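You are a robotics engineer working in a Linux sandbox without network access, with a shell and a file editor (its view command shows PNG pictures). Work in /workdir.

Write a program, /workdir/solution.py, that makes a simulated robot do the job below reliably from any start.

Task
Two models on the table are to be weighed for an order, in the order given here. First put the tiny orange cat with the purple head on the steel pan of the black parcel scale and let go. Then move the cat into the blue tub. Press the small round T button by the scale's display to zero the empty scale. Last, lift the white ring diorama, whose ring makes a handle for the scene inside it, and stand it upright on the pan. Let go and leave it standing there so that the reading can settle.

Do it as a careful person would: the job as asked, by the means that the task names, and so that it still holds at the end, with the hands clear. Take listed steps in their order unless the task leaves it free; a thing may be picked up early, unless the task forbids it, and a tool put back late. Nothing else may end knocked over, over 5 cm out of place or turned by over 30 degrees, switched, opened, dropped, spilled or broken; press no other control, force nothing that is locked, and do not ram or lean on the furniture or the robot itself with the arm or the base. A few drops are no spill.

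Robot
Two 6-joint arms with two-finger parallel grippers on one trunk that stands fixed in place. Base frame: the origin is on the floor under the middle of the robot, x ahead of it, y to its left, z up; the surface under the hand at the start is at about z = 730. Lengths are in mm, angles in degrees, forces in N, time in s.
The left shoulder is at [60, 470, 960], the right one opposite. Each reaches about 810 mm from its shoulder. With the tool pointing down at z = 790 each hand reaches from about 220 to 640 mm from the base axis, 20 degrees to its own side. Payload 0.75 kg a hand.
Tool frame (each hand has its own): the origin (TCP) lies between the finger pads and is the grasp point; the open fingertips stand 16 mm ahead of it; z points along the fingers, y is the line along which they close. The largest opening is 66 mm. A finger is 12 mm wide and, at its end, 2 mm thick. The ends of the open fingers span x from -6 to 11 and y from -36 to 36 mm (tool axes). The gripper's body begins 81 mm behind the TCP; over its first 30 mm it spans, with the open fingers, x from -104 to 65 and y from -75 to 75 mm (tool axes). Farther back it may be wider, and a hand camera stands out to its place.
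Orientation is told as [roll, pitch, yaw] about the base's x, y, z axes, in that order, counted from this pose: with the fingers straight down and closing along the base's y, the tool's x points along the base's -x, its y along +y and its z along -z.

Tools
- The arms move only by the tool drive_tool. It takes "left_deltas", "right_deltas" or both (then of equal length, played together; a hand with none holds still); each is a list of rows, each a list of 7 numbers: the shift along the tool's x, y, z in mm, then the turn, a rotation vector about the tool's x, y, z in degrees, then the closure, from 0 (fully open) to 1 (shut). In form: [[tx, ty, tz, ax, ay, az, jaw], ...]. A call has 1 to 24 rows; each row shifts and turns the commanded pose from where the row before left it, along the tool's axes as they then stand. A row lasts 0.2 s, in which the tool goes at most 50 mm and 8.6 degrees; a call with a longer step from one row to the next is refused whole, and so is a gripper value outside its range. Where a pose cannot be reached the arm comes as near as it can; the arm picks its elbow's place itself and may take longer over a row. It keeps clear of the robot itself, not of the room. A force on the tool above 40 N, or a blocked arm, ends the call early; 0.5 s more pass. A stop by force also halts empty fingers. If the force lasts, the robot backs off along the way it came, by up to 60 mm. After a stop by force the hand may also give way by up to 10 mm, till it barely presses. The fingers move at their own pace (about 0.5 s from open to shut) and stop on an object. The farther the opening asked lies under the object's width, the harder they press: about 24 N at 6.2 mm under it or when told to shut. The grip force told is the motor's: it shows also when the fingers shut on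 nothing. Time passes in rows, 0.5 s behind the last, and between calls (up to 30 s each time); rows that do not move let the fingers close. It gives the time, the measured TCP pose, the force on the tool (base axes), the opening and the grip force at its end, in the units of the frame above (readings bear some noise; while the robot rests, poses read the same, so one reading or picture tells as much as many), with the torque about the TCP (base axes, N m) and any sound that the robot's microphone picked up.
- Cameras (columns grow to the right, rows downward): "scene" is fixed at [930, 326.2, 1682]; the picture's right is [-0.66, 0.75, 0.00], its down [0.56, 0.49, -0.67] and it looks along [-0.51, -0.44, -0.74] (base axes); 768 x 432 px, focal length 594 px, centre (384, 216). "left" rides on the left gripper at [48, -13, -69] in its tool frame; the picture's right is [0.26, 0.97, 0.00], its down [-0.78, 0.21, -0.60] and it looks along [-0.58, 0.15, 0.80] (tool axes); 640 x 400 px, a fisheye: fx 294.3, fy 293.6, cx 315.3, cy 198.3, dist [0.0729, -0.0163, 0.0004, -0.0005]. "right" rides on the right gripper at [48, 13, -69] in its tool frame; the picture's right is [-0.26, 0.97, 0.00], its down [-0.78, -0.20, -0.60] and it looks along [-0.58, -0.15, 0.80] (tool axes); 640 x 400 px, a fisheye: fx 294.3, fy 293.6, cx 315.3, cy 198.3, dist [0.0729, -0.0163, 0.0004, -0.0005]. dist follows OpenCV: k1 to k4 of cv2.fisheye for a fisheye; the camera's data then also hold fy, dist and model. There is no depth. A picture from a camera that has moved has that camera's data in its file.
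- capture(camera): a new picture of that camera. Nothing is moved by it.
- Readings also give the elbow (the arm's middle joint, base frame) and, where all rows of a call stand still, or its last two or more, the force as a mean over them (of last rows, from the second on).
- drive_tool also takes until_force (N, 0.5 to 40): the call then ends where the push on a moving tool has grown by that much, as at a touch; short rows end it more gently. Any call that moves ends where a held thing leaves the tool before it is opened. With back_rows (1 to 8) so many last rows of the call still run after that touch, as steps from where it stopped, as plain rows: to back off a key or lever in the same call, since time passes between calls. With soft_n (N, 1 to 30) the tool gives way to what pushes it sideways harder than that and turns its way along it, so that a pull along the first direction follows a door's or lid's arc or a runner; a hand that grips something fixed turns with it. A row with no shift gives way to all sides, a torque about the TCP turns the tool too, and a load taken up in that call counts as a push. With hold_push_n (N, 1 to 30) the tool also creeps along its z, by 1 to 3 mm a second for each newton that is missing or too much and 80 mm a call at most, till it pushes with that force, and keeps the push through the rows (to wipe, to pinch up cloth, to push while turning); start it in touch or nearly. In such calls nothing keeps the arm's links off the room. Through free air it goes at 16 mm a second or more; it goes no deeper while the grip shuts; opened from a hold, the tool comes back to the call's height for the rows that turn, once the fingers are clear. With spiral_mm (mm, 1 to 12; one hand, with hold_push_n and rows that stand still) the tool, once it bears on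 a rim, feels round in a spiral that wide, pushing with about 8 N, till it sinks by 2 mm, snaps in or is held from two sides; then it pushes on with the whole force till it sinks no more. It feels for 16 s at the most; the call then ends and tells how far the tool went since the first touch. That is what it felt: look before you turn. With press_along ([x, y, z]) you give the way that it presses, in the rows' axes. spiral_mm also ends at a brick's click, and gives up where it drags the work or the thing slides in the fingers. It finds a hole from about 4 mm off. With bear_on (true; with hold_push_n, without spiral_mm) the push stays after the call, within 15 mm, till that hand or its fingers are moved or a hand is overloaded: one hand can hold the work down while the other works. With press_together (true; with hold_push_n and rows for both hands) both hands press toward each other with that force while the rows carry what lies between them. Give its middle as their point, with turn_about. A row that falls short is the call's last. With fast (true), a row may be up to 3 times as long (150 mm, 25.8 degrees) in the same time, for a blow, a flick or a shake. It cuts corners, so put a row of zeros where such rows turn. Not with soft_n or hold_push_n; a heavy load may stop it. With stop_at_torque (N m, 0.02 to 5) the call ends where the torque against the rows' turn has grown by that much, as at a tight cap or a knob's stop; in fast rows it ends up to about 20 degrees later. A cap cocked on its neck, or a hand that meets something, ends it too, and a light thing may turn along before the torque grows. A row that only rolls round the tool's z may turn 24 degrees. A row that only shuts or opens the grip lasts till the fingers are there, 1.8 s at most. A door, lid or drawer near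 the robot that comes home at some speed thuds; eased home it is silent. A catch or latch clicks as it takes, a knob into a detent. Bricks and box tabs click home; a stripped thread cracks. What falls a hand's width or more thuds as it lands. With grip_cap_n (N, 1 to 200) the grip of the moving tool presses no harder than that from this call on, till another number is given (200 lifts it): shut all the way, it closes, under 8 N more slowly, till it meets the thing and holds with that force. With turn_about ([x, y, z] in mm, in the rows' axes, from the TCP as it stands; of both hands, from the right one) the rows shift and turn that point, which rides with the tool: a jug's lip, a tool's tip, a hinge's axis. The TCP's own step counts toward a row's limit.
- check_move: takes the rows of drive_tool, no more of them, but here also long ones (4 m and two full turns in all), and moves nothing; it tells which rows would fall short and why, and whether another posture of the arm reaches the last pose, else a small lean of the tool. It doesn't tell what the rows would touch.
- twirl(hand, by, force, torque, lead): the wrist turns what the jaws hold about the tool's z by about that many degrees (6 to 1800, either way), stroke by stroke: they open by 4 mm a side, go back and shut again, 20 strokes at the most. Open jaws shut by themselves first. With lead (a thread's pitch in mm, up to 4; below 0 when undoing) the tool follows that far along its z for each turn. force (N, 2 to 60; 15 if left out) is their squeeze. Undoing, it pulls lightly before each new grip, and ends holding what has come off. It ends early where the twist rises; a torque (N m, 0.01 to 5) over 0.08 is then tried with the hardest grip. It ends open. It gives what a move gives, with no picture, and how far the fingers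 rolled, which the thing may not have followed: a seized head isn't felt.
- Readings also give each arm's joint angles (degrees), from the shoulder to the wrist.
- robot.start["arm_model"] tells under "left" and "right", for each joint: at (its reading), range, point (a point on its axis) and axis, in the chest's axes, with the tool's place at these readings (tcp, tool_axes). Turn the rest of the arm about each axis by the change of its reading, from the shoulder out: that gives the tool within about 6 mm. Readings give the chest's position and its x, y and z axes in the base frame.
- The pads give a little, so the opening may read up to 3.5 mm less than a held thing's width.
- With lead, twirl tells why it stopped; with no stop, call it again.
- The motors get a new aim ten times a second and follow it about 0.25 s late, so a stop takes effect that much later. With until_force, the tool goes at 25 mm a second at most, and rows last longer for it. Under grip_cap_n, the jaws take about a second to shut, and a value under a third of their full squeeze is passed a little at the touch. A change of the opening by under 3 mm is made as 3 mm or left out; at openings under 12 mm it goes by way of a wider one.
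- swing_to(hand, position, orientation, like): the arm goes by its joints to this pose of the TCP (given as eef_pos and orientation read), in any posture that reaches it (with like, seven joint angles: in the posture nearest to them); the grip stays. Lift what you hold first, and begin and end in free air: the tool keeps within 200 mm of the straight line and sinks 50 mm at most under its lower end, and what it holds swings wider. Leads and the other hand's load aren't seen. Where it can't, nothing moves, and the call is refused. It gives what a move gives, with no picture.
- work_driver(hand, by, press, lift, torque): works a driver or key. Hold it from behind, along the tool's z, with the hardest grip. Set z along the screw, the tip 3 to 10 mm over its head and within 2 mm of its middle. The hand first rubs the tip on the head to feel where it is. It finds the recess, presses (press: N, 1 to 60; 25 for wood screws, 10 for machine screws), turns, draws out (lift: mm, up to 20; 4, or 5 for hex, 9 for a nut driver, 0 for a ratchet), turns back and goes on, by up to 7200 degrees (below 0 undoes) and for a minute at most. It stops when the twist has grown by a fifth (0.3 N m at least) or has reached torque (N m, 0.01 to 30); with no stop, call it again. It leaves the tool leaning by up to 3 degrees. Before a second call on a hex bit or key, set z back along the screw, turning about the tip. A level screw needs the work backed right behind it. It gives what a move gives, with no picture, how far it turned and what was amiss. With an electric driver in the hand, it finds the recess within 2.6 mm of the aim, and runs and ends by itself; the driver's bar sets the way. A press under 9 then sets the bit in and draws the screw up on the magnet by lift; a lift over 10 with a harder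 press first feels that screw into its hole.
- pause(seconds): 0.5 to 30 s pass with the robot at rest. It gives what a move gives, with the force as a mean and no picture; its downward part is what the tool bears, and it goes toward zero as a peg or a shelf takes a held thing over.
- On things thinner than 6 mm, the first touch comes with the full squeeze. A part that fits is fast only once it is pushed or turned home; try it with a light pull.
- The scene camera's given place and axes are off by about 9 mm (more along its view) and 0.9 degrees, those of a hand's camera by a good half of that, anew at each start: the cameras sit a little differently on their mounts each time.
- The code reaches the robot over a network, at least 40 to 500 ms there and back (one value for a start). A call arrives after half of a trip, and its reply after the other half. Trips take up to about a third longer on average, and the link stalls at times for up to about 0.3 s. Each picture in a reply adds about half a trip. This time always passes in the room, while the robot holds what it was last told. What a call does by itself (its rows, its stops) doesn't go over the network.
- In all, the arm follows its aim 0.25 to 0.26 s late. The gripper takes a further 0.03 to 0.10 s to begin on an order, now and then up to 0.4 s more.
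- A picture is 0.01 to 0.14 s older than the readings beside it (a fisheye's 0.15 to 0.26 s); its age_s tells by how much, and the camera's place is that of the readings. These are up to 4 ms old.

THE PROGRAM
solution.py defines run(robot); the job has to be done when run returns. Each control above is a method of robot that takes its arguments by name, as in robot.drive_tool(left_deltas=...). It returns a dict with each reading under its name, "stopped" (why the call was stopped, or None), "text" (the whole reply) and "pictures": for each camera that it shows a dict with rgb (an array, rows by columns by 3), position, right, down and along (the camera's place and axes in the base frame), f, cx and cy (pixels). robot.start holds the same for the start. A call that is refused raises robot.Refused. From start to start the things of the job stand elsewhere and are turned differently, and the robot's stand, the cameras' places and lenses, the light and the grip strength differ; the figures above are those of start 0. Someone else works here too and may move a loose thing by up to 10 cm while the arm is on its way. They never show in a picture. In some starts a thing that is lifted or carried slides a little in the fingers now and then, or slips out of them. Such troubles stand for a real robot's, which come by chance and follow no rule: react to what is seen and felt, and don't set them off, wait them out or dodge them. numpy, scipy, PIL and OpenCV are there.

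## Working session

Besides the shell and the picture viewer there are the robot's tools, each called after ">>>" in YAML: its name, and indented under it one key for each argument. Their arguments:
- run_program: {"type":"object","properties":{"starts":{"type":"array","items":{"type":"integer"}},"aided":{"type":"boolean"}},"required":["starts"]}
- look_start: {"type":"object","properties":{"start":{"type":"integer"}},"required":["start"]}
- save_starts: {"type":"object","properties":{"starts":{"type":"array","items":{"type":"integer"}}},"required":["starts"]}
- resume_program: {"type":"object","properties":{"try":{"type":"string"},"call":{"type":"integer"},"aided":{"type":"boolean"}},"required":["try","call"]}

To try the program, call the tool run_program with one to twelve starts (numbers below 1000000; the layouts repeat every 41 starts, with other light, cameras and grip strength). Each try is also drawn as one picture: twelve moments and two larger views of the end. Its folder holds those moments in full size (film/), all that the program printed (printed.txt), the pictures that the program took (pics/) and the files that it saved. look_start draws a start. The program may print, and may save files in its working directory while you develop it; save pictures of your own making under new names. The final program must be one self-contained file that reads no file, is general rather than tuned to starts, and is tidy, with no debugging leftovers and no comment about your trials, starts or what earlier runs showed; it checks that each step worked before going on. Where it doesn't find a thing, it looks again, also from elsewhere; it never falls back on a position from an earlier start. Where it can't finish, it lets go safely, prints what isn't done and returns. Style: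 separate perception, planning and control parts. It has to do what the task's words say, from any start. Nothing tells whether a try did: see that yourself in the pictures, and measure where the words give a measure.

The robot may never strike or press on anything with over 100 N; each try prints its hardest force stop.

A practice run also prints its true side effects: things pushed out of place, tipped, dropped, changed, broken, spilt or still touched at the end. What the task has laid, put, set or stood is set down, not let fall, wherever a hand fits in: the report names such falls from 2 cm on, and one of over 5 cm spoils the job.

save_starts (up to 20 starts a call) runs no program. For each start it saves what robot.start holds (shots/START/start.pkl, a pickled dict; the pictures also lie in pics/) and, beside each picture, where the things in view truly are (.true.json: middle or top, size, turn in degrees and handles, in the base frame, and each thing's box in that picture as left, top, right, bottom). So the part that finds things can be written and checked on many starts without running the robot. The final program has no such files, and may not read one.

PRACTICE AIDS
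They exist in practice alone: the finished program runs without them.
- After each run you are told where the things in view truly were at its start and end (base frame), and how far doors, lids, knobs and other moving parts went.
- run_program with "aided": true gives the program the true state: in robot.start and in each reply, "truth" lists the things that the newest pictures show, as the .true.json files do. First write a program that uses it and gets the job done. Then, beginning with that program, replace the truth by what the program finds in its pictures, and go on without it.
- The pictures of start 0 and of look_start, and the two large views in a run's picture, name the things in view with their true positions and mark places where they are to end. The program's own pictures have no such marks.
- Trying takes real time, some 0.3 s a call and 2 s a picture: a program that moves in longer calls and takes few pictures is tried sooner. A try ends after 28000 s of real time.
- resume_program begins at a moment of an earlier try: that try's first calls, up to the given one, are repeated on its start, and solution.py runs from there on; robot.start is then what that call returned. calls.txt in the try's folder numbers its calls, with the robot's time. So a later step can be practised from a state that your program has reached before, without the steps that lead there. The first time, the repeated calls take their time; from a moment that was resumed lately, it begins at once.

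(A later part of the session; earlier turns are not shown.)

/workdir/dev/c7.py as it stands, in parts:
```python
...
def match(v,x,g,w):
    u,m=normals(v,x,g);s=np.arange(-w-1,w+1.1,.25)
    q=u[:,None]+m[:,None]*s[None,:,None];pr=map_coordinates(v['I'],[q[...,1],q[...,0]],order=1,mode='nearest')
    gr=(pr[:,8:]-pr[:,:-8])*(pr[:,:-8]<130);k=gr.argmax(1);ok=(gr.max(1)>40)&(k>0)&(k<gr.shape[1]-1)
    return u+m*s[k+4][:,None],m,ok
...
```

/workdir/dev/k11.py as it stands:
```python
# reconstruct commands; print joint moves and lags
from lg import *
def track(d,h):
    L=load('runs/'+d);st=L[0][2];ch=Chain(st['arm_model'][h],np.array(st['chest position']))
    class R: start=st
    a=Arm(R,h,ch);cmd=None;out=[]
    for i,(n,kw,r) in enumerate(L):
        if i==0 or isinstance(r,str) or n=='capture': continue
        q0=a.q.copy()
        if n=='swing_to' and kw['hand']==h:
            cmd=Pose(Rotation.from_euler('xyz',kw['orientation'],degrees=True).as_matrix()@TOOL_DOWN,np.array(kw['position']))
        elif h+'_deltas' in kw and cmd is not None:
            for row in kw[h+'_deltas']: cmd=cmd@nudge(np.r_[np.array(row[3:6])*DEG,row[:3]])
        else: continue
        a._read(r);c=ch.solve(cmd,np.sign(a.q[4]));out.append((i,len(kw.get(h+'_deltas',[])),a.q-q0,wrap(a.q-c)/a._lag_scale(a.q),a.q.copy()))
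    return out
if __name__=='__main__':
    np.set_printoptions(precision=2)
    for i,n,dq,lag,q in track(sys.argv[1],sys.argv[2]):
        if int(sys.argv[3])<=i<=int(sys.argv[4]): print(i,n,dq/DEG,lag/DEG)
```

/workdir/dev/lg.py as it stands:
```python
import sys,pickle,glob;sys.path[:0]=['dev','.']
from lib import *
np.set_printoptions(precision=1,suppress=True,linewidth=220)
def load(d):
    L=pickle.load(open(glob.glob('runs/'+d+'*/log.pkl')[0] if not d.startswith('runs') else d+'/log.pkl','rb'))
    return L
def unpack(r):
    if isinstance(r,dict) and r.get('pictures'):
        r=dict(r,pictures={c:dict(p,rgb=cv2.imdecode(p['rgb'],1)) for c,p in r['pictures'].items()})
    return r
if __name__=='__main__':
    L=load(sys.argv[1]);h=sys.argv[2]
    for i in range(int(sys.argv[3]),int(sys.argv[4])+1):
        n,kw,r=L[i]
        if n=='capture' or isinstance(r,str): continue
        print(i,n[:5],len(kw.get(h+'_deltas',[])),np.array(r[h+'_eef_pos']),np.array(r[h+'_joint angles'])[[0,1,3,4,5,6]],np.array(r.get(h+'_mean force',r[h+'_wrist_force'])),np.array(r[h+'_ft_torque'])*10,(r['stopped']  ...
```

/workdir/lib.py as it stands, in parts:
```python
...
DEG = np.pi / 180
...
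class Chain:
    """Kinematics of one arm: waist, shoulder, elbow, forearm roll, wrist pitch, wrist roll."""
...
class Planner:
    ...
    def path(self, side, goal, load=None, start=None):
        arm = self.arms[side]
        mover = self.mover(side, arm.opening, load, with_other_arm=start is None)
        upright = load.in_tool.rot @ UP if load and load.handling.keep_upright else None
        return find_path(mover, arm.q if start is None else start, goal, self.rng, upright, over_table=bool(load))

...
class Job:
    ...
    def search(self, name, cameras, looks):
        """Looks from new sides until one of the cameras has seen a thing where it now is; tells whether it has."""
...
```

>>> run_program:
  starts: [29,32,34,36,37,38,39,40]
  aided: true

```text
start 29: the program ran to its end; ended at 659 s after 292 calls; force stops 0; side effects: none; picture: runs/013_start29/film.png
truly, at the start (base frame, mm): model cat middle [397.0, 51.0, 750.0], turned -45.0 degrees; parcel scale pan top [438.0, -170.0, 748.0], turned -90.0 degrees; sorting tub middle [717.0, -256.0, 770.0], turned 124.0 degrees; parcel scale tare button middle [334.0, -225.0, 749.0], slid to -0.0 (shut 0.0, open 2.0); ring diorama middle [554.0, 41.0, 829.0], turned 156.0 degrees; model mushroom middle [465.0, 173.0, 761.0], turned -105.0 degrees; model turtle middle [386.0, 192.0, 738.0], turned -121.0 degrees; parcel scale middle [420.0, -170.0, 739.0], turned -90.0 degrees; model penguin middle [385.0, 250.0, 747.0], turned -144.0 degrees; model frog middle [450.0, 240.0, 745.0], turned -142.0 degrees; model crystal middle [495.0, 279.0, 751.0], turned -139.0 degrees; first jointed lizard sixth link middle [610.0, 152.0, 735.0], turned to -14.0 degrees (shut -30.0, open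 30.0); first jointed lizard fifth link middle [638.0, 164.0, 736.0], turned to -22.0 degrees (shut -30.0, open 30.0); first jointed lizard fourth link middle [660.0, 183.0, 736.0], turned to -16.0 degrees (shut -30.0, open 30.0)
truly, at the end (base frame, mm): model cat middle [695.0, -291.0, 746.0], turned -58.0 degrees; parcel scale pan top [438.0, -170.0, 748.0], turned -90.0 degrees; sorting tub middle [717.0, -257.0, 770.0], turned 124.0 degrees; parcel scale tare button middle [334.0, -225.0, 749.0], slid to -0.0 (shut 0.0, open 2.0); ring diorama middle [435.0, -171.0, 847.0], turned 20.0 degrees; model penguin middle [385.0, 250.0, 747.0], turned -144.0 degrees; model crystal middle [495.0, 279.0, 751.0], turned -139.0 degrees; model frog middle [450.0, 240.0, 745.0], turned -142.0 degrees; model turtle middle [386.0, 192.0, 738.0], turned -121.0 degrees; model mushroom middle [465.0, 173.0, 761.0], turned -105.0 degrees; parcel scale middle [420.0, -170.0, 739.0], turned -90.0 degrees
truly, parts that move: parcel scale tare button slides from 0 (shut) to 2 (open) mm: -0 at the start, -0 to 2 on the way, -0 at the end; first jointed lizard sixth link turns from -30 (shut) to 30 (open) degrees: -14 at the start, -14 to -14 on the way, -14 at the end; first jointed lizard fifth link turns from -30 (shut) to 30 (open) degrees: -22 at the start, -22 to -22 on the way, -22 at the end; first jointed lizard fourth link turns from -30 (shut) to 30 (open) degrees: -16 at the start, -16 to -16 on the way, -16 at the end; first jointed lizard third link turns from -30 (shut) to 30 (open) degrees: 8 at the start, 8 to 8 on the way, 8 at the end; first jointed lizard second link turns from -30 (shut) to 30 (open) degrees: 18 at the start, 18 to 18 on the way, 18 at the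 end; second jointed lizard fifth link turns from -30 (shut) to 30 (open) degrees: -22 at the start, -22 to -22 on the way, -22 at the end; second jointed lizard fourth link turns from -30 (shut) to 30 (open) degrees: -16 at the start, -16 to -16 on the way, -16 at the end
injected drop ('cat', 'scale') [398.1  21.6 807. ]
Trying again: the cat is not between the fingers
Trying again: the cat is not where it was
Trying again: the cat is not in sight from above it
Trying again: the cat is not in sight from above it
calls 292, pictures 93, t 659, real 1061

start 32: the program ran to its end; ended at 509 s after 226 calls; force stops 0; side effects: none; picture: runs/013_start32/film.png
truly, at the start (base frame, mm): model cat middle [371.0, 160.0, 750.0], turned 152.0 degrees; parcel scale pan top [488.0, -220.0, 748.0], turned -90.0 degrees; sorting tub middle [745.0, -259.0, 770.0], turned -64.0 degrees; parcel scale tare button middle [384.0, -275.0, 749.0], slid to -0.0 (shut 0.0, open 2.0); ring diorama middle [481.0, -38.0, 829.0], turned 173.0 degrees; model turtle middle [436.0, 142.0, 738.0], turned -121.0 degrees; model mushroom middle [514.0, 123.0, 761.0], turned -105.0 degrees; model penguin middle [435.0, 200.0, 747.0], turned -144.0 degrees; model frog middle [500.0, 190.0, 745.0], turned -142.0 degrees; parcel scale middle [470.0, -220.0, 739.0], turned -90.0 degrees; model crystal middle [545.0, 229.0, 751.0], turned -139.0 degrees; first jointed lizard sixth link middle [660.0, 102.0, 735.0], turned to -14.0 degrees (shut -30.0, open 30.0); second jointed lizard sixth link middle [694.0, 70.0, 735.0], turned to -14.0 degrees (shut -30.0, open 30.0); first jointed lizard fifth link middle [687.0, 114.0, 736.0], turned to -22.0 degrees (shut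 -30.0, open 30.0)
truly, at the end (base frame, mm): model cat middle [687.0, -271.0, 745.0], turned -92.0 degrees; parcel scale pan top [488.0, -220.0, 748.0], turned -90.0 degrees; sorting tub middle [745.0, -259.0, 770.0], turned -64.0 degrees; parcel scale tare button middle [384.0, -275.0, 749.0], slid to -0.0 (shut 0.0, open 2.0); ring diorama middle [491.0, -219.0, 847.0], turned 120.0 degrees; model penguin middle [435.0, 200.0, 747.0], turned -144.0 degrees; parcel scale middle [470.0, -220.0, 739.0], turned -90.0 degrees; model crystal middle [545.0, 229.0, 751.0], turned -139.0 degrees; model frog middle [500.0, 190.0, 745.0], turned -142.0 degrees; model turtle middle [436.0, 142.0, 738.0], turned -121.0 degrees
truly, parts that move: parcel scale tare button slides from 0 (shut) to 2 (open) mm: -0 at the start, -0 to 2 on the way, -0 at the end; first jointed lizard sixth link turns from -30 (shut) to 30 (open) degrees: -14 at the start, -14 to -14 on the way, -14 at the end; second jointed lizard sixth link turns from -30 (shut) to 30 (open) degrees: -14 at the start, -14 to -14 on the way, -14 at the end; first jointed lizard fifth link turns from -30 (shut) to 30 (open) degrees: -22 at the start, -22 to -22 on the way, -22 at the end; second jointed lizard fifth link turns from -30 (shut) to 30 (open) degrees: -22 at the start, -22 to -22 on the way, -22 at the end; first jointed lizard fourth link turns from -30 (shut) to 30 (open) degrees: -16 at the start, -16 to -16 on the way, -16 at the end; first jointed lizard third link turns from -30 (shut) to 30 (open) degrees: 8 at the start, 8 to 8 on the way, 8 at the end; first jointed lizard second link turns from -30 (shut) to 30 (open) degrees: 18 at the start, 18 to 18 on the way, 18 at the end
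injected drop ('cat', 'tub') [ 534.1 -238.2  847.1]
Trying again: the cat is not between the fingers
Trying again: the cat is not where it was
Trying again: the cat is not where it was
calls 226, pictures 60, t 509, real 819

start 34: the program ran to its end; ended at 619 s after 243 calls; force stops 0; side effects: none; picture: runs/013_start34/film.png
truly, at the start (base frame, mm): model cat middle [317.0, 98.0, 750.0], turned -161.0 degrees; parcel scale pan top [438.0, -170.0, 748.0], turned -90.0 degrees; sorting tub middle [689.0, -218.0, 770.0], turned -95.0 degrees; parcel scale tare button middle [334.0, -225.0, 749.0], slid to -0.0 (shut 0.0, open 2.0); ring diorama middle [543.0, 4.0, 829.0], turned -177.0 degrees; model mushroom middle [465.0, 173.0, 761.0], turned -105.0 degrees; model turtle middle [386.0, 192.0, 738.0], turned -121.0 degrees; model penguin middle [385.0, 250.0, 747.0], turned -144.0 degrees; model frog middle [450.0, 240.0, 745.0], turned -142.0 degrees; parcel scale middle [420.0, -170.0, 739.0], turned -90.0 degrees; model crystal middle [495.0, 279.0, 751.0], turned -139.0 degrees; first jointed lizard sixth link middle [610.0, 152.0, 735.0], turned to -14.0 degrees (shut -30.0, open 30.0); second jointed lizard sixth link middle [645.0, 120.0, 735.0], turned to -14.0 degrees (shut -30.0, open 30.0); first jointed lizard fifth link middle [638.0, 164.0, 736.0], turned to -22.0 degrees (shut -30.0, open 30.0); second jointed lizard fifth link middle [672.0, 121.0, 735.0], turned to -22.0 degrees (shut -30.0, open 30.0); first jointed lizard fourth link middle [660.0, 183.0, 736.0], turned to -16.0 degrees (shut -30.0, open 30.0)
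truly, at the end (base frame, mm): model cat middle [687.0, -189.0, 745.0], turned -87.0 degrees; parcel scale pan top [438.0, -170.0, 748.0], turned -90.0 degrees; sorting tub middle [689.0, -218.0, 770.0], turned -95.0 degrees; parcel scale tare button middle [334.0, -225.0, 749.0], slid to -0.0 (shut 0.0, open 2.0); ring diorama middle [440.0, -166.0, 847.0], turned 120.0 degrees; model penguin middle [385.0, 250.0, 747.0], turned -144.0 degrees; model crystal middle [495.0, 279.0, 751.0], turned -139.0 degrees; model frog middle [450.0, 240.0, 745.0], turned -142.0 degrees; model turtle middle [386.0, 192.0, 738.0], turned -121.0 degrees; model mushroom middle [465.0, 173.0, 761.0], turned -105.0 degrees; parcel scale middle [420.0, -170.0, 739.0], turned -90.0 degrees
truly, parts that move: parcel scale tare button slides from 0 (shut) to 2 (open) mm: -0 at the start, -0 to 2 on the way, -0 at the end; first jointed lizard sixth link turns from -30 (shut) to 30 (open) degrees: -14 at the start, -14 to -14 on the way, -14 at the end; second jointed lizard sixth link turns from -30 (shut) to 30 (open) degrees: -14 at the start, -14 to -14 on the way, -14 at the end; first jointed lizard fifth link turns from -30 (shut) to 30 (open) degrees: -22 at the start, -22 to -22 on the way, -22 at the end; second jointed lizard fifth link turns from -30 (shut) to 30 (open) degrees: -22 at the start, -22 to -22 on the way, -22 at the end; first jointed lizard fourth link turns from -30 (shut) to 30 (open) degrees: -16 at the start, -16 to -16 on the way, -16 at the end; second jointed lizard fourth link turns from -30 (shut) to 30 (open) degrees: -16 at the start, -16 to -16 on the way, -16 at the end; first jointed lizard third link turns from -30 (shut) to 30 (open) degrees: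 8 at the start, 8 to 8 on the way, 8 at the end
injected drop ('cat', 'scale') [331.7  67.  819.1]
Trying again: the cat is not between the fingers
Trying again: the cat is not where it was
Trying again: the cat is not in sight from above it
Trying again: the cat is not in sight from above it
calls 243, pictures 77, t 619, real 944

start 36: the program ran to its end; ended at 498 s after 222 calls; force stops 0; side effects: none; picture: runs/013_start36/film.png
truly, at the start (base frame, mm): model cat middle [341.0, 83.0, 750.0], turned -43.0 degrees; parcel scale pan top [388.0, -170.0, 748.0], turned -90.0 degrees; sorting tub middle [718.0, -214.0, 770.0], turned 104.0 degrees; parcel scale tare button middle [284.0, -225.0, 749.0], slid to -0.0 (shut 0.0, open 2.0); ring diorama middle [417.0, -39.0, 829.0], turned 1.0 degrees; model mushroom middle [415.0, 173.0, 761.0], turned -105.0 degrees; model turtle middle [336.0, 192.0, 738.0], turned -121.0 degrees; parcel scale middle [370.0, -170.0, 739.0], turned -90.0 degrees; model frog middle [400.0, 240.0, 745.0], turned -142.0 degrees; model penguin middle [335.0, 250.0, 747.0], turned -144.0 degrees; first jointed lizard sixth link middle [560.0, 152.0, 735.0], turned to -14.0 degrees (shut -30.0, open 30.0); second jointed lizard sixth link middle [595.0, 120.0, 735.0], turned to -14.0 degrees (shut -30.0, open 30.0); model crystal middle [445.0, 279.0, 751.0], turned -139.0 degrees; first jointed lizard fifth link middle [588.0, 164.0, 736.0], turned to -22.0 degrees (shut -30.0, open 30.0); second jointed lizard fifth link middle [622.0, 121.0, 735.0], turned to -22.0 degrees (shut -30.0, open 30.0); first jointed lizard fourth link middle [610.0, 183.0, 736.0], turned to -16.0 degrees (shut -30.0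, open 30.0)
truly, at the end (base frame, mm): model cat middle [672.0, -313.0, 742.0], turned -49.0 degrees; parcel scale pan top [388.0, -170.0, 748.0], turned -90.0 degrees; sorting tub middle [717.0, -280.0, 770.0], turned 104.0 degrees; parcel scale tare button middle [284.0, -225.0, 749.0], slid to -0.0 (shut 0.0, open 2.0); ring diorama middle [389.0, -170.0, 847.0], turned -110.0 degrees; model crystal middle [445.0, 279.0, 751.0], turned -139.0 degrees; model penguin middle [335.0, 250.0, 747.0], turned -144.0 degrees; model frog middle [400.0, 240.0, 745.0], turned -142.0 degrees; model turtle middle [336.0, 192.0, 738.0], turned -121.0 degrees; model mushroom middle [415.0, 173.0, 761.0], turned -105.0 degrees; parcel scale middle [370.0, -170.0, 739.0], turned -90.0 degrees
truly, parts that move: parcel scale tare button slides from 0 (shut) to 2 (open) mm: -0 at the start, -0 to 2 on the way, -0 at the end; first jointed lizard sixth link turns from -30 (shut) to 30 (open) degrees: -14 at the start, -14 to -14 on the way, -14 at the end; second jointed lizard sixth link turns from -30 (shut) to 30 (open) degrees: -14 at the start, -14 to -14 on the way, -14 at the end; first jointed lizard fifth link turns from -30 (shut) to 30 (open) degrees: -22 at the start, -22 to -22 on the way, -22 at the end; second jointed lizard fifth link turns from -30 (shut) to 30 (open) degrees: -22 at the start, -22 to -22 on the way, -22 at the end; first jointed lizard fourth link turns from -30 (shut) to 30 (open) degrees: -16 at the start, -16 to -16 on the way, -16 at the end; first jointed lizard third link turns from -30 (shut) to 30 (open) degrees: 8 at the start, 8 to 8 on the way, 8 at the end; first jointed lizard second link turns from -30 (shut) to 30 (open) degrees: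 18 at the start, 18 to 18 on the way, 18 at the end
injected drop ('cat', 'tub') [ 582.3 -221.4  869.6]
Trying again: the cat is not between the fingers
Trying again: the cat is not in sight from above it
Trying again: the cat is not where it was
calls 222, pictures 70, t 498, real 811

start 37: the program ran to its end; ended at 406 s after 190 calls; force stops 0; side effects: none; picture: runs/013_start37/film.png
truly, at the start (base frame, mm): model cat middle [261.0, 143.0, 750.0], turned -95.0 degrees; parcel scale pan top [388.0, -170.0, 748.0], turned -90.0 degrees; sorting tub middle [650.0, -224.0, 770.0], turned 16.0 degrees; parcel scale tare button middle [284.0, -225.0, 749.0], slid to -0.0 (shut 0.0, open 2.0); ring diorama middle [431.0, 6.0, 829.0], turned 25.0 degrees; model mushroom middle [415.0, 173.0, 761.0], turned -105.0 degrees; model turtle middle [336.0, 192.0, 738.0], turned -121.0 degrees; model penguin middle [335.0, 250.0, 747.0], turned -144.0 degrees; parcel scale middle [370.0, -170.0, 739.0], turned -90.0 degrees; model frog middle [400.0, 240.0, 745.0], turned -142.0 degrees; model crystal middle [445.0, 279.0, 751.0], turned -139.0 degrees; first jointed lizard sixth link middle [560.0, 152.0, 735.0], turned to -14.0 degrees (shut -30.0, open 30.0)
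truly, at the end (base frame, mm): model cat middle [712.0, -286.0, 744.0], turned -161.0 degrees; parcel scale pan top [388.0, -170.0, 748.0], turned -90.0 degrees; sorting tub middle [729.0, -179.0, 770.0], turned 16.0 degrees; parcel scale tare button middle [284.0, -225.0, 749.0], slid to -0.0 (shut 0.0, open 2.0); ring diorama middle [387.0, -167.0, 847.0], turned -71.0 degrees; model crystal middle [445.0, 279.0, 751.0], turned -139.0 degrees; model penguin middle [335.0, 250.0, 747.0], turned -144.0 degrees; model frog middle [400.0, 240.0, 745.0], turned -142.0 degrees; model turtle middle [336.0, 192.0, 738.0], turned -121.0 degrees; model mushroom middle [415.0, 173.0, 761.0], turned -105.0 degrees; parcel scale middle [370.0, -170.0, 739.0], turned -90.0 degrees
truly, parts that move: parcel scale tare button slides from 0 (shut) to 2 (open) mm: -0 at the start, -0 to 2 on the way, -0 at the end; first jointed lizard sixth link turns from -30 (shut) to 30 (open) degrees: -14 at the start, -14 to -14 on the way, -14 at the end; first jointed lizard fifth link turns from -30 (shut) to 30 (open) degrees: -22 at the start, -22 to -22 on the way, -22 at the end; first jointed lizard second link turns from -30 (shut) to 30 (open) degrees: 18 at the start, 18 to 18 on the way, 18 at the end; first jointed lizard third link turns from -30 (shut) to 30 (open) degrees: 8 at the start, 8 to 8 on the way, 8 at the end; first jointed lizard fourth link turns from -30 (shut) to 30 (open) degrees: -16 at the start, -16 to -16 on the way, -16 at the end; second jointed lizard sixth link turns from -30 (shut) to 30 (open) degrees: -14 at the start, -14 to -14 on the way, -14 at the end; second jointed lizard fifth link turns from -30 (shut) to 30 (open) degrees: -22 at the start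, -22 to -22 on the way, -22 at the end
injected drop ('cat', 'tub') [ 525.3 -181.5  850.5]
Trying again: the cat is not between the fingers
Trying again: the cat is not where it was
calls 190, pictures 54, t 406, real 657

start 38: the program ran to its end; ended at 565 s after 172 calls; force stops 0; side effects: cat was dropped, not set down; model cat was let fall 11 cm into its place; picture: runs/013_start38/film.png
truly, at the start (base frame, mm): model cat middle [354.0, 105.0, 750.0], turned 32.0 degrees; parcel scale pan top [438.0, -170.0, 748.0], turned -90.0 degrees; sorting tub middle [746.0, -306.0, 770.0], turned -99.0 degrees; parcel scale tare button middle [334.0, -225.0, 749.0], slid to -0.0 (shut 0.0, open 2.0); ring diorama middle [549.0, 62.0, 829.0], turned 158.0 degrees; model mushroom middle [465.0, 173.0, 761.0], turned -105.0 degrees; model turtle middle [386.0, 192.0, 738.0], turned -121.0 degrees; model penguin middle [385.0, 250.0, 747.0], turned -144.0 degrees; model frog middle [450.0, 240.0, 745.0], turned -142.0 degrees; parcel scale middle [420.0, -170.0, 739.0], turned -90.0 degrees; model crystal middle [495.0, 279.0, 751.0], turned -139.0 degrees; first jointed lizard fourth link middle [660.0, 183.0, 736.0], turned to -16.0 degrees (shut -30.0, open 30.0); first jointed lizard third link middle [674.0, 208.0, 737.0], turned to 8.0 degrees (shut -30.0, open 30.0)
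truly, at the end (base frame, mm): model cat middle [623.0, -215.0, 742.0], turned 178.0 degrees; parcel scale pan top [438.0, -170.0, 748.0], turned -90.0 degrees; sorting tub middle [746.0, -306.0, 770.0], turned -99.0 degrees; parcel scale tare button middle [334.0, -225.0, 749.0], slid to -0.0 (shut 0.0, open 2.0); ring diorama middle [549.0, 62.0, 829.0], turned 158.0 degrees; model penguin middle [385.0, 250.0, 747.0], turned -144.0 degrees; model turtle middle [386.0, 192.0, 738.0], turned -121.0 degrees; model mushroom middle [465.0, 173.0, 761.0], turned -105.0 degrees; parcel scale middle [420.0, -170.0, 739.0], turned -90.0 degrees
truly, parts that move: parcel scale tare button slides from 0 (shut) to 2 (open) mm: -0 at the start, -0 to -0 on the way, -0 at the end; first jointed lizard fourth link turns from -30 (shut) to 30 (open) degrees: -16 at the start, -16 to -16 on the way, -16 at the end; first jointed lizard third link turns from -30 (shut) to 30 (open) degrees: 8 at the start, 8 to 8 on the way, 8 at the end; first jointed lizard second link turns from -30 (shut) to 30 (open) degrees: 18 at the start, 18 to 18 on the way, 18 at the end; second jointed lizard fourth link turns from -30 (shut) to 30 (open) degrees: -16 at the start, -16 to -16 on the way, -16 at the end; second jointed lizard sixth link turns from -30 (shut) to 30 (open) degrees: -14 at the start, -14 to -14 on the way, -14 at the end; second jointed lizard fifth link turns from -30 (shut) to 30 (open) degrees: -22 at the start, -22 to -22 on the way, -22 at the end; first jointed lizard fifth link turns from -30 (shut) to 30 (open) degrees: -22 at the start, -22 to -22 on the way, -22 at the end
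injected drop ('cat', 'tub') [ 558.6 -209.9  876.5]
Trying again: the cat is not between the fingers
Trying again: no grip on the cat was found
Trying again: no grip on the cat was found
Trying again: no grip on the cat was found
Trying again: no grip on the cat was found
Trying again: no grip on the cat was found
Trying again: no grip on the cat was found
Trying again: no grip on the cat was found
Trying again: no grip on the cat was found
Trying again: no grip on the cat was found
Trying again: no grip on the cat was found
Trying again: no grip on the cat was found
Trying again: the arm fell short of its path
Trying again: the arm fell short of its path
Not done (the arm fell short of its path): move the cat into the tub; zero the scale; stand the ring on the pan.
calls 172, pictures 50, t 565, real 894

start 39: the program ran to its end; ended at 419 s after 176 calls; force stops 0; side effects: cat was dropped, not set down; model cat was let fall 17 cm into its place; picture: runs/013_start39/film.png
truly, at the start (base frame, mm): model cat middle [332.0, 67.0, 750.0], turned -149.0 degrees; parcel scale pan top [438.0, -170.0, 748.0], turned -90.0 degrees; sorting tub middle [710.0, -263.0, 770.0], turned -45.0 degrees; parcel scale tare button middle [334.0, -225.0, 749.0], slid to -0.0 (shut 0.0, open 2.0); ring diorama middle [461.0, 6.0, 829.0], turned -17.0 degrees; model mushroom middle [465.0, 173.0, 761.0], turned -105.0 degrees; model turtle middle [386.0, 192.0, 738.0], turned -121.0 degrees; model penguin middle [385.0, 250.0, 747.0], turned -144.0 degrees; model frog middle [450.0, 240.0, 745.0], turned -142.0 degrees; parcel scale middle [420.0, -170.0, 739.0], turned -90.0 degrees; model crystal middle [495.0, 279.0, 751.0], turned -139.0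 degrees; first jointed lizard sixth link middle [610.0, 152.0, 735.0], turned to -14.0 degrees (shut -30.0, open 30.0); second jointed lizard sixth link middle [645.0, 120.0, 735.0], turned to -14.0 degrees (shut -30.0, open 30.0); first jointed lizard fifth link middle [638.0, 164.0, 736.0], turned to -22.0 degrees (shut -30.0, open 30.0); second jointed lizard fifth link middle [672.0, 121.0, 735.0], turned to -22.0 degrees (shut -30.0, open 30.0); first jointed lizard fourth link middle [660.0, 183.0, 736.0], turned to -16.0 degrees (shut -30.0, open 30.0)
truly, at the end (base frame, mm): model cat middle [723.0, -183.0, 742.0], turned -27.0 degrees; parcel scale pan top [438.0, -170.0, 748.0], turned -90.0 degrees; sorting tub middle [710.0, -263.0, 770.0], turned -45.0 degrees; parcel scale tare button middle [334.0, -225.0, 749.0], slid to -0.0 (shut 0.0, open 2.0); ring diorama middle [438.0, -164.0, 847.0], turned -51.0 degrees; model penguin middle [385.0, 250.0, 747.0], turned -144.0 degrees; model crystal middle [495.0, 279.0, 751.0], turned -139.0 degrees; model frog middle [450.0, 240.0, 745.0], turned -142.0 degrees; model turtle middle [386.0, 192.0, 738.0], turned -121.0 degrees; model mushroom middle [465.0, 173.0, 761.0], turned -105.0 degrees; parcel scale middle [420.0, -170.0, 739.0], turned -90.0 degrees
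truly, parts that move: parcel scale tare button slides from 0 (shut) to 2 (open) mm: -0 at the start, -0 to 2 on the way, -0 at the end; first jointed lizard sixth link turns from -30 (shut) to 30 (open) degrees: -14 at the start, -14 to -14 on the way, -14 at the end; second jointed lizard sixth link turns from -30 (shut) to 30 (open) degrees: -14 at the start, -14 to -14 on the way, -14 at the end; first jointed lizard fifth link turns from -30 (shut) to 30 (open) degrees: -22 at the start, -22 to -22 on the way, -22 at the end; second jointed lizard fifth link turns from -30 (shut) to 30 (open) degrees: -22 at the start, -22 to -22 on the way, -22 at the end; first jointed lizard fourth link turns from -30 (shut) to 30 (open) degrees: -16 at the start, -16 to -16 on the way, -16 at the end; first jointed lizard third link turns from -30 (shut) to 30 (open) degrees: 8 at the start, 8 to 8 on the way, 8 at the end; first jointed lizard second link turns from -30 (shut) to 30 (open) degrees: 18 at the start, 18 to 18 on the way, 18 at the end
injected drop ('cat', 'tub') [ 662.  -196.   921.2]
Trying again: the cat is not between the fingers
calls 176, pictures 53, t 419, real 637

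start 40: the program ran to its end; ended at 658 s after 261 calls; force stops 0; side effects: none; picture: runs/013_start40/film.png
truly, at the start (base frame, mm): model cat middle [279.0, 151.0, 750.0], turned -80.0 degrees; parcel scale pan top [388.0, -220.0, 748.0], turned -90.0 degrees; sorting tub middle [716.0, -324.0, 770.0], turned 145.0 degrees; parcel scale tare button middle [284.0, -275.0, 749.0], slid to -0.0 (shut 0.0, open 2.0); ring diorama middle [465.0, -19.0, 829.0], turned 163.0 degrees; model mushroom middle [415.0, 123.0, 761.0], turned -105.0 degrees; model turtle middle [336.0, 142.0, 738.0], turned -121.0 degrees; model penguin middle [335.0, 200.0, 747.0], turned -144.0 degrees; parcel scale middle [370.0, -220.0, 739.0], turned -90.0 degrees; model frog middle [400.0, 190.0, 745.0], turned -142.0 degrees; model crystal middle [445.0, 229.0, 751.0], turned -139.0 degrees; first jointed lizard sixth link middle [560.0, 102.0, 735.0], turned to -14.0 degrees (shut -30.0, open 30.0); second jointed lizard sixth link middle [595.0, 70.0, 735.0], turned to -14.0 degrees (shut -30.0, open 30.0); first jointed lizard fifth link middle [588.0, 114.0, 736.0], turned to -22.0 degrees (shut -30.0, open 30.0); second jointed lizard fifth link middle [622.0, 71.0, 735.0], turned to -22.0 degrees (shut -30.0, open 30.0); first jointed lizard fourth link middle [610.0, 133.0, 736.0], turned to -16.0 degrees (shut -30.0, open 30.0)
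truly, at the end (base frame, mm): model cat middle [737.0, -353.0, 746.0], turned -59.0 degrees; parcel scale pan top [388.0, -220.0, 748.0], turned -90.0 degrees; sorting tub middle [715.0, -324.0, 770.0], turned 145.0 degrees; parcel scale tare button middle [284.0, -275.0, 749.0], slid to -0.0 (shut 0.0, open 2.0); ring diorama middle [387.0, -221.0, 847.0], turned 111.0 degrees; parcel scale middle [370.0, -220.0, 739.0], turned -90.0 degrees; model crystal middle [445.0, 229.0, 751.0], turned -139.0 degrees; model penguin middle [335.0, 200.0, 747.0], turned -144.0 degrees; model frog middle [400.0, 190.0, 745.0], turned -142.0 degrees; model turtle middle [336.0, 142.0, 738.0], turned -121.0 degrees; model mushroom middle [415.0, 123.0, 761.0], turned -105.0 degrees
truly, parts that move: parcel scale tare button slides from 0 (shut) to 2 (open) mm: -0 at the start, -0 to 2 on the way, -0 at the end; first jointed lizard sixth link turns from -30 (shut) to 30 (open) degrees: -14 at the start, -14 to -14 on the way, -14 at the end; second jointed lizard sixth link turns from -30 (shut) to 30 (open) degrees: -14 at the start, -14 to -14 on the way, -14 at the end; first jointed lizard fifth link turns from -30 (shut) to 30 (open) degrees: -22 at the start, -22 to -22 on the way, -22 at the end; second jointed lizard fifth link turns from -30 (shut) to 30 (open) degrees: -22 at the start, -22 to -22 on the way, -22 at the end; first jointed lizard fourth link turns from -30 (shut) to 30 (open) degrees: -16 at the start, -16 to -16 on the way, -16 at the end; first jointed lizard second link turns from -30 (shut) to 30 (open) degrees: 18 at the start, 18 to 18 on the way, 18 at the end; first jointed lizard third link turns from -30 (shut) to 30 (open) degrees: 8 at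 the start, 8 to 8 on the way, 8 at the end
injected drop ('cat', 'scale') [286.3 143.1 799.8]
Trying again: the cat is not between the fingers
Trying again: no grip on the cat was found
Trying again: no grip on the cat was found
Trying again: the cat is not where it was
calls 261, pictures 79, t 657, real 1031
```

```bash
cd /workdir; awk -F'[][ ]' '$2>=92' runs/013_start38/notes.txt | grep -v "path " | cut -c1-160 | tail -62; echo; grep -E "pick_up|set_down|setback|LYING" runs/013_start40/notes.txt | cut -c1-150 | head -20
```

```text
[123 t360] pick_up None (3.7s)
[123 t360] grip right 66 -> 66.0 
[123 t360] view right [ 620.  -225.8  750. ] -> [ 23.   58.3  42.7   3.4  67.5 155.8] (0.2s)
[124 t369] follow right pace 45 err [-3.7 -1.1 -5. ] F [-16.  -7.  -0.] elbow 44 w 66.0 
[125 t369] digest right ff3 scale[-1.4 -0.4] cat*[ -2.7 -10.7]LYING 
[125 t369] pick_up None (3.8s)
[125 t369] grip right 66 -> 66.0 
[125 t369] view right [ 620.3 -225.7  750. ] -> [ 24.5  61.   40.8   3.   63.3 162. ] (0.2s)
[126 t378] follow right pace 45 err [ 0.   1.3 -1.5] F [-24. -12.   1.] elbow 40 w 66.0 
[127 t378] digest right ff3 scale[-1.4 -0.3] cat*[ -2.6 -10.5]LYING 
[127 t378] pick_up None (3.3s)
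[127 t378] grip right 66 -> 66.0 
[127 t378] view right [ 620.4 -225.5  750. ] -> [ 27.4  60.5  42.4   4.1  66.3 150.9] (0.2s)
[128 t387] follow right pace 45 err [-2.  -0.1 -1.6] F [26. 13. -4.] elbow 43 w 66.0 
[129 t387] digest right ff3 scale[-1.4 -0.4] 
[130 t387] digest scene ff0 ring[-1. -0.] tub[-0.9 -1.9] cat*[ -2.5 -10.7]LYING 
[130 t387] grip right 66 -> 66.0 
[130 t387] view right [ 620.5 -225.7  750. ] -> [ -2.4  58.8  50.7  28.2  65.6 -84.2] (0.3s)
[133 t402] follow right pace 45 err [-0.8  0.6 -2.3] F [8. 0. 6.] elbow 51 w 66.0 
[134 t402] digest right ff3 tub[-1.  -1.9] 
[135 t402] digest scene ff0 ring[-0.9  0. ] tub[-0.9 -1.9] cat[ -2.4 -10.7]LYING 
[137 t413] follow right pace 45 err [ 0.8 -0.5  1.3] F [13.  1.  5.] elbow 109 w 66.0 
[137 t413] grip left 66 -> 66.0 
[137 t413] view left [ 650.8 -192.4  750. ] -> [-68.2  59.5  52.2  47.7  46.8 -75.4] (0.0s)
[140 t425] follow left pace 45 err [ 0.  -0.1  0.6] F [-7. 18.  3.] elbow 53 w 66.0 
[141 t425] digest left ff3 scale[-1.4 -0.6] tub[-0.9 -1.9] cat[ -2.5 -10.9]LYING 
[141 t425] pick_up None (3.4s)
[143 t442] follow left pace 45 err [-1.2 -1.3  0.7] F [11. -3.  3.] elbow 110 w 66.0 
[143 t442] grip right 66 -> 66.0 
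[143 t442] view right [ 620.5 -225.9  750. ] -> [  19.8   47.1   59.   -11.1   57.6 -148.5] (0.2s)
[145 t453] follow right pace 45 err [-0.1 -0.2  1.2] F [-20.  -8.  -0.] elbow 59 w 66.0 
[146 t453] digest right ff3 scale[-1.4 -0.6] tub[-0.9 -1.9] cat*[ -2.6 -10.9]LYING 
[146 t453] pick_up None (3.5s)
[146 t453] grip right 66 -> 66.0 
[146 t453] view right [ 620.4 -225.9  750. ] -> [ 53.   36.8 114.3 -82.6  40.8 140.2] (0.2s)
[149 t476] follow right pace 45 err [-2.   2.2 -0.8] F [  7.   9. -11.] elbow 114 w 66.0 
[150 t476] digest right ff3 scale[-1.4 -0.5] tub[-0.9 -1.9] 
[151 t476] digest scene ff0 ring[-1.   0.2] tub[-0.9 -1.9] cat*[ -2.5 -11. ]LYING 
[151 t476] grip right 66 -> 66.0 
[151 t476] view right [ 620.5 -226.   750. ] -> [ 49.2  61.1  63.4 -55.5  60.3 113.1] (0.3s)
[152 t483] follow right pace 45 err [-0.5  0.1 -1.2] F [-14. -16.   5.] elbow 63 w 66.0 
[153 t483] digest right ff3 tub[-0.9 -1.9] 
[154 t483] digest scene ff0 ring[-1.   0.2] tub[-0.9 -2. ] cat[ -2.5 -11. ]LYING 
[156 t495] follow right pace 45 err [-1.2 -1.9 -1.2] F [13.  2.  5.] elbow 110 w 66.0 
[156 t495] grip left 66 -> 66.0 
[156 t495] view left [ 631.5 -258.   750. ] -> [-61.4  62.9  47.3  10.3  26.4 -10.6] (0.0s)
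[158 t506] follow left pace 45 err [-1.2 -2.1  1.4] F [-11.  21.   2.] elbow 47 w 66.0 
[159 t506] digest left ff3 scale[-1.4 -0.6] tub[-0.9 -1.9] cat[ -2.5 -11.1]LYING 
[159 t506] pick_up None (3.2s)
[161 t523] follow left pace 45 err [-1.4  0.4  1.6] F [12. -2.  2.] elbow 110 w 66.0 
[161 t523] grip right 66 -> 66.0 
[161 t523] view right [ 620.5 -226.1  750. ] -> [  27.6   56.2   45.1   -8.4   56.3 -162. ] (0.1s)
[164 t535] follow right pace 45 err [ 2.  -2.2 -2. ] F [1. 1. 4.] elbow 45 w 66.0 
[165 t535] digest right ff3 scale[-1.4 -0.6] tub[-0.9 -1.9] cat*[ -2.6 -10.9]LYING 
[165 t535] pick_up None (2.8s)
[165 t535] grip right 66 -> 66.0 
[165 t535] view right [ 620.4 -225.9  750. ] -> [ -11.1   62.3   59.    47.4   62.9 -105.5] (0.1s)
[167 t550] setback in follow the arm fell short of its path
[167 t550] grip right 66 -> 66.0 
[167 t550] view right [ 620.4 -225.9  750. ] -> [ -17.4   64.8   51.9   45.    71.9 -107.5] (0.1s)
[169 t554] setback in follow the arm fell short of its path
[172 t565] follow right pace 45 err [-0.5  0.7 -0.6] F [12.  0.  6.] elbow 110 w 66.0 

[44 t156] pick_up cat left pos [279.3 148.3 750. ] az/tilt [-20.   0.] q [-54.   42.1  99.5  -1.   40.6 -35.9] RELAY (16.3s)
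[58 t205] set_down left pos [283.3  51.9 750. ] az/tilt [30.  0.] q [-60.2  53.4  76.5  -0.9  52.3 -92.1] nodes 2 (0.3s)
[66 t223] digest left ff3 ring[-6.7 -3.5] cat*[ -5.4 -11.3]LYING 
[66 t223] pick_up None (4.1s)
[69 t240] digest left ff3 ring[-6.9 -3.1] cat*[ -6.  -11.6]LYING 
[69 t240] pick_up None (4.3s)
[73 t256] digest scene ff0 tub[-8.5 -7. ] cat*[ -6.7 -11.7]LYING 
[75 t263] digest left ff3 cat[ -6.4 -11.3]LYING 
[75 t263] pick_up cat left pos [291.7 144.1 751.8] az/tilt [-145.8   15. ] q [-45.4  44.8  95.5 -22.6  46.3 114.1] RELAY (6.7s)
[78 t274] digest left ff3 cat[ -6.2 -11.2]LYING 
[80 t278] digest left ff3 cat[ -6.2 -11.2]LYING 
[82 t282] digest left ff3 cat[ -6.2 -11.2]LYING 
[85 t288] digest left ff3 cat[ -6.3 -11.2]LYING 
[89 t301] set_down left pos [279.8  48.9 751.8] az/tilt [-100.   15.] q [-56.3  48.6  87.5 -19.   36.2  55.4] nodes 2 (0.4s)
[104 t330] digest left ff3 scale[-7.6 -7.3] cat*[  0.8 -18.4]LYING 
[104 t330] pick_up cat right pos [277.   46.5 751.3] az/tilt [113.3  10. ] q [ 66.4  64.4  54.    7.8  49.9 -51.2] (4.1s)
[110 t348] digest scene ff0 tub[ -8.7 -12.3] cat[  0.4 -17.3]LYING 
[113 t352] digest scene ff0 tub[ -8.7 -11.6] cat[  0.1 -17. ]LYING 
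[116 t357] digest scene ff0 tub[ -9.4 -11.4] cat[ -0.5 -16.8]LYING 
[118 t362] digest right ff2 ring[-6.6 -7. ] cat[ -0.4 -16.4]LYING 
```

```bash
cd /workdir && for s in 29 34 36; do grep -E "pick_up|set_down|digest" runs/013_start$s/notes.txt | awk -F'[][ ]' '$2>=55 && $2<=150' | sed -E 's/(scale|ring|tub)\*?\[[^]]*\]//g; s/ q \[.*//; s/digest //; s/ t[0-9]+\]/]/; s/ +/ /g' | tr '\n' ';' | cut -c1-1500; echo; echo; done; grep -h "follow" runs/013_*/notes.txt | python3 -c "
import sys,re,numpy as np
E=[(np.linalg.norm([float(x) for x in re.search(r'err \[(.*?)\]',l)[1].split()]),l.strip()) for l in sys.stdin if 'err [' in l]
e=np.array([x for x,_ in E]);print(len(e),np.percentile(e,[50,90,99]))
for x,l in sorted(E)[::-1][:8]: print(l[:110])"
```

```text
[63] left ff2 ;[64] scene ff0 ;[67] left ff3 cat*[17.4 -0.4] ;[67] pick_up cat right pos [315.2 35.9 750.7] az/tilt [50. 5.];[72] right ff3 ;[73] scene ff0 ;[75] right ff3 ;[76] scene ff0 ;[78] right ff3 ;[79] scene ff0 ;[81] right ff3 ;[82] scene ff0 ;[84] right ff3 cat[12.9 1. ]LYING ;[84] pick_up cat right pos [311.6 35.9 750.7] az/tilt [19.5 5. ];[86] right ff3 cat[12.9 1.2]LYING ;[88] right ff3 cat[12.9 1.3]LYING ;[92] set_down right pos [ 443.1 -171.4 768. ] az/tilt [-30. 5.];[94] right ff3 ;[96] right ff3 ;[97] scene ff0 ;[109] right ff3 cat*[ 16.1 -10.5]LYING ;[110] pick_up cat right pos [ 445.6 -172.2 770.4] az/tilt [154.6 30. ];[112] right ff3 cat[15.4 -9.4]LYING ;[114] right ff3 cat[15.3 -9.3]LYING ;[116] right ff3 ;[117] scene ff0 ;[122] right ff3 cat*[15.2 -9.6]LYING ;[122] pick_up cat right pos [ 445. -174.6 769.8] az/tilt [115.1 45. ];[125] right ff3 cat[15.1 -9.6]LYING ;[127] right ff3 cat[15.2 -9.5]LYING ;[129] right ff3 ;[130] scene ff0 ;[134] right ff3 ;[135] scene ff0 ;[140] right ff3 ;[141] scene ff0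 ;[147] left ff3 cat*[ 15. -10.]LYING ;[147] pick_up cat right pos [ 442.2 -169.4 770.4] az/tilt [-65.1 30. ];


[55] set_down right pos [ 438.1 -170.4 769.4] az/tilt [-50. 20.];[64] left ff3 cat*[12. -4.3] ;[64] pick_up cat right pos [396.3 16.7 748.8] az/tilt [-180. -25.];[68] right ff3 ;[69] scene ff0 cat[10.6 -2.5]LYING ;[69] pick_up cat right pos [395. 17.6 748.8] az/tilt [-173.1 -25. ];[71] right ff3 ;[72] scene ff0 cat[10.5 -2.4]LYING ;[74] right ff3 cat[10. -2.2]LYING ;[76] right ff3 cat[10. -1.9]LYING ;[78] right ff3 ;[79] scene ff0 cat[10. -2.]LYING ;[81] right ff3 cat[10.1 -1.7]LYING ;[83] right ff3 cat[10. -1.7]LYING ;[87] set_down right pos [ 435.3 -163.2 765.8] az/tilt [110. -25.];[89] right ff3 ;[90] scene ff0 ;[92] right ff3 ;[93] scene ff0 ;[106] right ff3 cat*[ 3.9 -10.6] ;[107] pick_up cat right pos [ 442.6 -175.8 770.1] az/tilt [140. 40.];[109] right ff3 cat[ 3.5 -10.9] ;[111] right ff3 ;[112] scene ff0 ;[117] right ff3 ;[118] scene ff0 cat*[ 3.8 -11.8]LYING ;[122] right ff3 ;[123] scene ff0 ;[129] left ff3 cat[ 3.9 -12.5]LYING ;[129] pick_up cat right pos [ 440.3 -179. 770.1] az/tilt [97.4 40. ];[135] right ff3 cat[ 3.9 -12.5]LYING ;[137] right ff3 cat[ 3.9 -12.5]LYING ;[139] right ff3 cat[ 4.1 -12.5]LYING ;[141] right ff3 ;[142] scene ff0 ;[147] right ff3 cat*[ 4.3 -12.7]LYING ;[147] pick_up cat right pos [ 439.1 -172.3 770.1] az/tilt [-71.1 40. ];[150] right ff3 cat[ 4.3 -12.8]LYING ;


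[56] right ff3 ;[57] scene ff0 ;[59] right ff3 ;[60] scene ff0 ;[62] right ff3 ;[64] right ff3 ;[65] scene ff0 ;[77] right ff3 cat*[ 0.3 -1.5] ;[78] pick_up head right pos [ 397. -168.6 783.2] az/tilt [ -0. -30.];[80] right ff3 cat[ 1.1 -1. ] ;[82] right ff3 cat[ 1.9 -0.6] ;[84] right ff3 cat[ 2.7 -0.3] ;[87] right ff3 cat[3. 0.] ;[94] set_down right pos [ 674.6 -224.7 782.2] az/tilt [-170. -30.];[104] right ff3 ;[105] scene ff0 ;[109] right ff3 cat*[16.6 1.2] ;[109] pick_up head right pos [ 535.8 -183.5 768.8] az/tilt [-10. 40.];[112] right ff3 ;[113] scene ff0 ;[115] right ff3 ;[116] scene ff0 ;[118] right ff3 ;[119] scene ff0 ;[121] right ff3 ;[122] scene ff0 ;[126] right ff3 cat*[15.9 0. ]LYING ;[126] pick_up cat right pos [ 539.8 -178.6 749.2] az/tilt [151.4 -20. ];[129] right ff3 cat[16.7 -0.2]LYING ;[131] right ff3 cat[17.1 -0.7]LYING ;[133] right ff3 cat[15.8 -0.4]LYING ;[135] right ff3 cat[15.8 -0.4]LYING ;[137] right ff3 cat[15.8 -0.4]LYING ;[141] set_down right pos [ 677.6 -308. 772.6] az/tilt [-180. -20.];[143] right ff3 ;[145] right ff3 ;


673 [1.77482393 3.67858604 7.69261498]
[103 t266] follow right pace 26 err [ 1.2  1.5 11. ] F [-11.  -2.  -5.] elbow 45 w 21.4
[122 t360] follow right pace 45 err [ 3.7 -0.5  9.1] F [22.  6. -2.] elbow 47 w 66.0
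[272 t619] follow right pace 10 err [ 1.2 -0.2  9.7] F [ 5.  9. -4.] elbow 56 w 65.5
[193 t523] follow right pace 10 err [-3.5  0.2 -8.2] F [23.  5. -7.] elbow 43 w 48.1
[77 t274] follow left pace 45 err [ 1.3 -1.9  8.6] F [ 18. -15.  -4.] elbow 60 w 48.1
[54 t151] follow right pace 10 err [2.9 2.3 7.5] F [13. 20. -7.] elbow 48 w 19.9
[63 t188] follow left pace 45 err [ 1.2  1.1 -7.6] F [-14.  19.  -2.] elbow 50 w 65.9
[171 t435] follow right pace 10 err [1.  2.7 7.1] F [  2.   1. -10.] elbow 61 w 21.5
```

```bash
cd /workdir && python3 dev/lg.py runs/013_start38 right 161 172; python3 - <<'E'
import sys;sys.path[:0]=['dev','.']
from lg import *
L=load('runs/013_start38')
for i in (166,167,168,169): print(i,L[i][0],{k:v for k,v in L[i][1].items() if 'deltas' not in k},[l for l in L[i][2]['text'].splitlines() if not l.startswith(('left','chest','right_w','right_g','right_ft','right_mean'))])
st=L[0][2];ch=Chain(st['arm_model']['right'],np.array(st['chest position']));print(ch.low/DEG,ch.high/DEG)
E
python3 dev/k11.py 013_start38 right 160 169; awk -F'[][ ]' '$2>=161 && $2<=169' runs/013_start38/notes.txt | grep path
```

```text
161 drive 0 [ 338.8 -453.2 1028.9] [  4.7 -24.1 121.   -1.8  68.7   5.2] [12.7  2.   5.3] [-1.2  1.9 -0.4] 
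162 drive 24 [ 510.  -360.8 1009.6] [ 15.8   8.9  90.3  -5.7  62.9 -75.1] [-14.6  -4.1  -3.6] [-0.3  4.8 -1.1] 
163 drive 24 [ 623.7 -208.   889.1] [  27.3   44.3   57.3   -8.9   56.4 -160.4] [-22.4 -12.6  -0.8] [ 0.3  2.  -1. ] 
164 drive 4 [ 627.1 -204.5  886.2] [  27.4   45.3   56.3   -8.9   56.  -162.1] [-4.2 -2.6  2.7] [-0.8  1.6 -0.9] 
166 drive 24 [ 635.4 -406.9  865.7] [  -3.6   47.1   58.8   31.7   70.1 -107.8] [6.6 0.2 3.8] [-1.9 -2.5 -0.6] 
167 drive 14 [ 633.  -429.3  834.4] [  -9.3   48.4   68.    48.    63.5 -103.4] [26.4  5.1 20.1] [-1.6  1.7 -7.4] 
168 swing 0 [ 632.5 -428.5  834.9] [  -9.2   48.3   68.    47.7   63.6 -103. ] [-13.3   3.2  -2. ] [-1.2 -2.5 -2.6] 
169 drive 8 [ 626.  -474.7  836.4] [ -14.4   50.9   62.9   46.1   71.7 -107.5] [-9.  17.6 14.7] [-0.5 -2.6 -5.5] 
170 swing 0 [ 626.6 -474.2  837.1] [ -14.4   50.8   63.    46.1   71.4 -107.3] [20.1 -6.  -2.2] [2.4 2.3 2.4] 
171 drive 24 [ 472.6 -433.7  993.3] [ -3.1   6.2  97.1  18.2  69.7 -40.6] [17.9 -2.3  3.6] [2.  3.2 1.2] 
172 drive 22 [ 339.6 -450.6 1029.5] [  4.7 -24.3 121.1  -1.1  68.3   5.3] [12.8 -0.5  4.8] [1.2 2.1 0.3] 
166 drive_tool {} ['time_s: 546.7', 'right_eef_pos: [635.4, -406.9, 865.7]', 'right_orientation: [-11.4, -28.4, 97.1]', 'right_joint angles: [-3.6, 47.1, 0.0, 58.8, 31.7, 70.1, -107.8]', 'right_elbow: [320.1, -486.1, 1119.9]', "right joints allow a turn about the tool's z of: [280.0, -60.0]"]
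167 drive_tool {} ['time_s: 550.2', 'right_eef_pos: [633.0, -429.3, 834.4]', 'right_orientation: [-2.0, -42.7, 72.4]', 'right_joint angles: [-9.3, 48.4, 0.0, 68.0, 48.0, 63.5, -103.4]', 'right_elbow: [320.0, -513.0, 1115.1]', "right joints allow a turn about the tool's z of: [280.0, -70.0]", 'the right wrist leant on something, up to 27 N']
168 swing_to {'hand': 'right', 'position': [637.9522057049296, -429.09337401756227, 853.8589582743239], 'orientation': [-4.704191366096392, -43.084432810462886, 74.0975375683747], 'like': [-9.3, 48.4, 0.0, 68.0, 48.0, 63.5, -103.4]} ['time_s: 551.4', 'right_eef_pos: [632.5, -428.5, 834.9]', 'right_orientation: [-1.7, -42.5, 72.3]', 'right_joint angles: [-9.2, 48.3, 0.0, 68.0, 47.7, 63.6, -103.0]', 'right_elbow: [320.1, -512.2, 1114.9]', 'the right wrist leant on something, up to 27 N']
169 drive_tool {} ['time_s: 553.7', 'right_eef_pos: [626.0, -474.7, 836.4]', 'right_orientation: [-1.8, -43.2, 76.3]', 'right_joint angles: [-14.4, 50.9, 0.0, 62.9, 46.1, 71.7, -107.5]', 'right_elbow: [322.1, -536.9, 1103.0]', "right joints allow a turn about the tool's z of: [280.0, -60.0]", 'the right wrist leant on something, up to 18 N']
[-170.   -87.8   15.  -170.  -100.  -170. ] [170.   76.2 161.8 170.  110.  170. ]
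162 24 [ 11.15  33.04 -30.61  -3.88  -5.86 -80.29] [-0.   -0.15  1.23 -0.21  0.32  0.77]
163 24 [ 11.48  35.54 -33.26  -3.2   -6.21 -85.26] [-0.16  0.21  0.88 -0.07  0.36  0.52]
164 4 [ 0.14  0.9  -0.97 -0.04 -0.5  -1.68] [-0.21  0.44  0.45 -0.06 -0.03  0.21]
166 24 [-31.02   1.82   2.65  40.72  13.98  54.11] [ 0.07  0.36 -0.19 -0.72 -0.08 -0.13]
167 14 [-5.75  1.27  9.21 16.28 -6.51  4.41] [ 1.87 -1.47 -2.29  0.39  0.82  2.27]
168 0 [ 0.12 -0.05 -0.12 -0.32  0.21  0.41] [ 0.04  1.3   0.05 -0.47  0.31  0.28]
169 8 [-5.25  2.54 -5.   -1.55  7.89 -4.51] [ 2.96 -1.46  0.31  1.12 -0.33  0.18]
[161 t523] path right 2 (0.0s)
[165 t535] path right 3 (0.1s)
[167 t550] setback in follow the arm fell short of its path
[167 t550] path right 2 (0.0s)
[169 t554] setback in follow the arm fell short of its path
[169 t554] path right 2 (0.1s)
```

```bash
cd /workdir && cat > dev/k14.py <<'E'
from lg import *
import glob,re,collections
C=collections.Counter()
for d in sorted(glob.glob(sys.argv[1])):
    try: L=load(d)
    except Exception: continue
    for i,(n,kw,r) in enumerate(L):
        if isinstance(r,str) or i==0: continue
        for l in r['text'].splitlines():
            if re.match(r'(left_|right_|time_s|chest|(left|right) joints allow)',l): continue
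            C[re.sub(r'[-\d.]+','#',l)[:90]]+=1
            if 'lean' in l: h='right' if 'right' in l else 'left';print(d,i,l,r[h+'_eef_pos'],r[h+'_orientation'])
for k,v in C.most_common(25): print(v,k)
E
python3 dev/k14.py 'runs/0*_*'
```

```text
Traceback (most recent call last):
  File "/workdir/dev/k14.py", line 7, in <module>
    for i,(n,kw,r) in enumerate(L):
          ^^^^^^^^
ValueError: too many values to unpack (expected 3)
```

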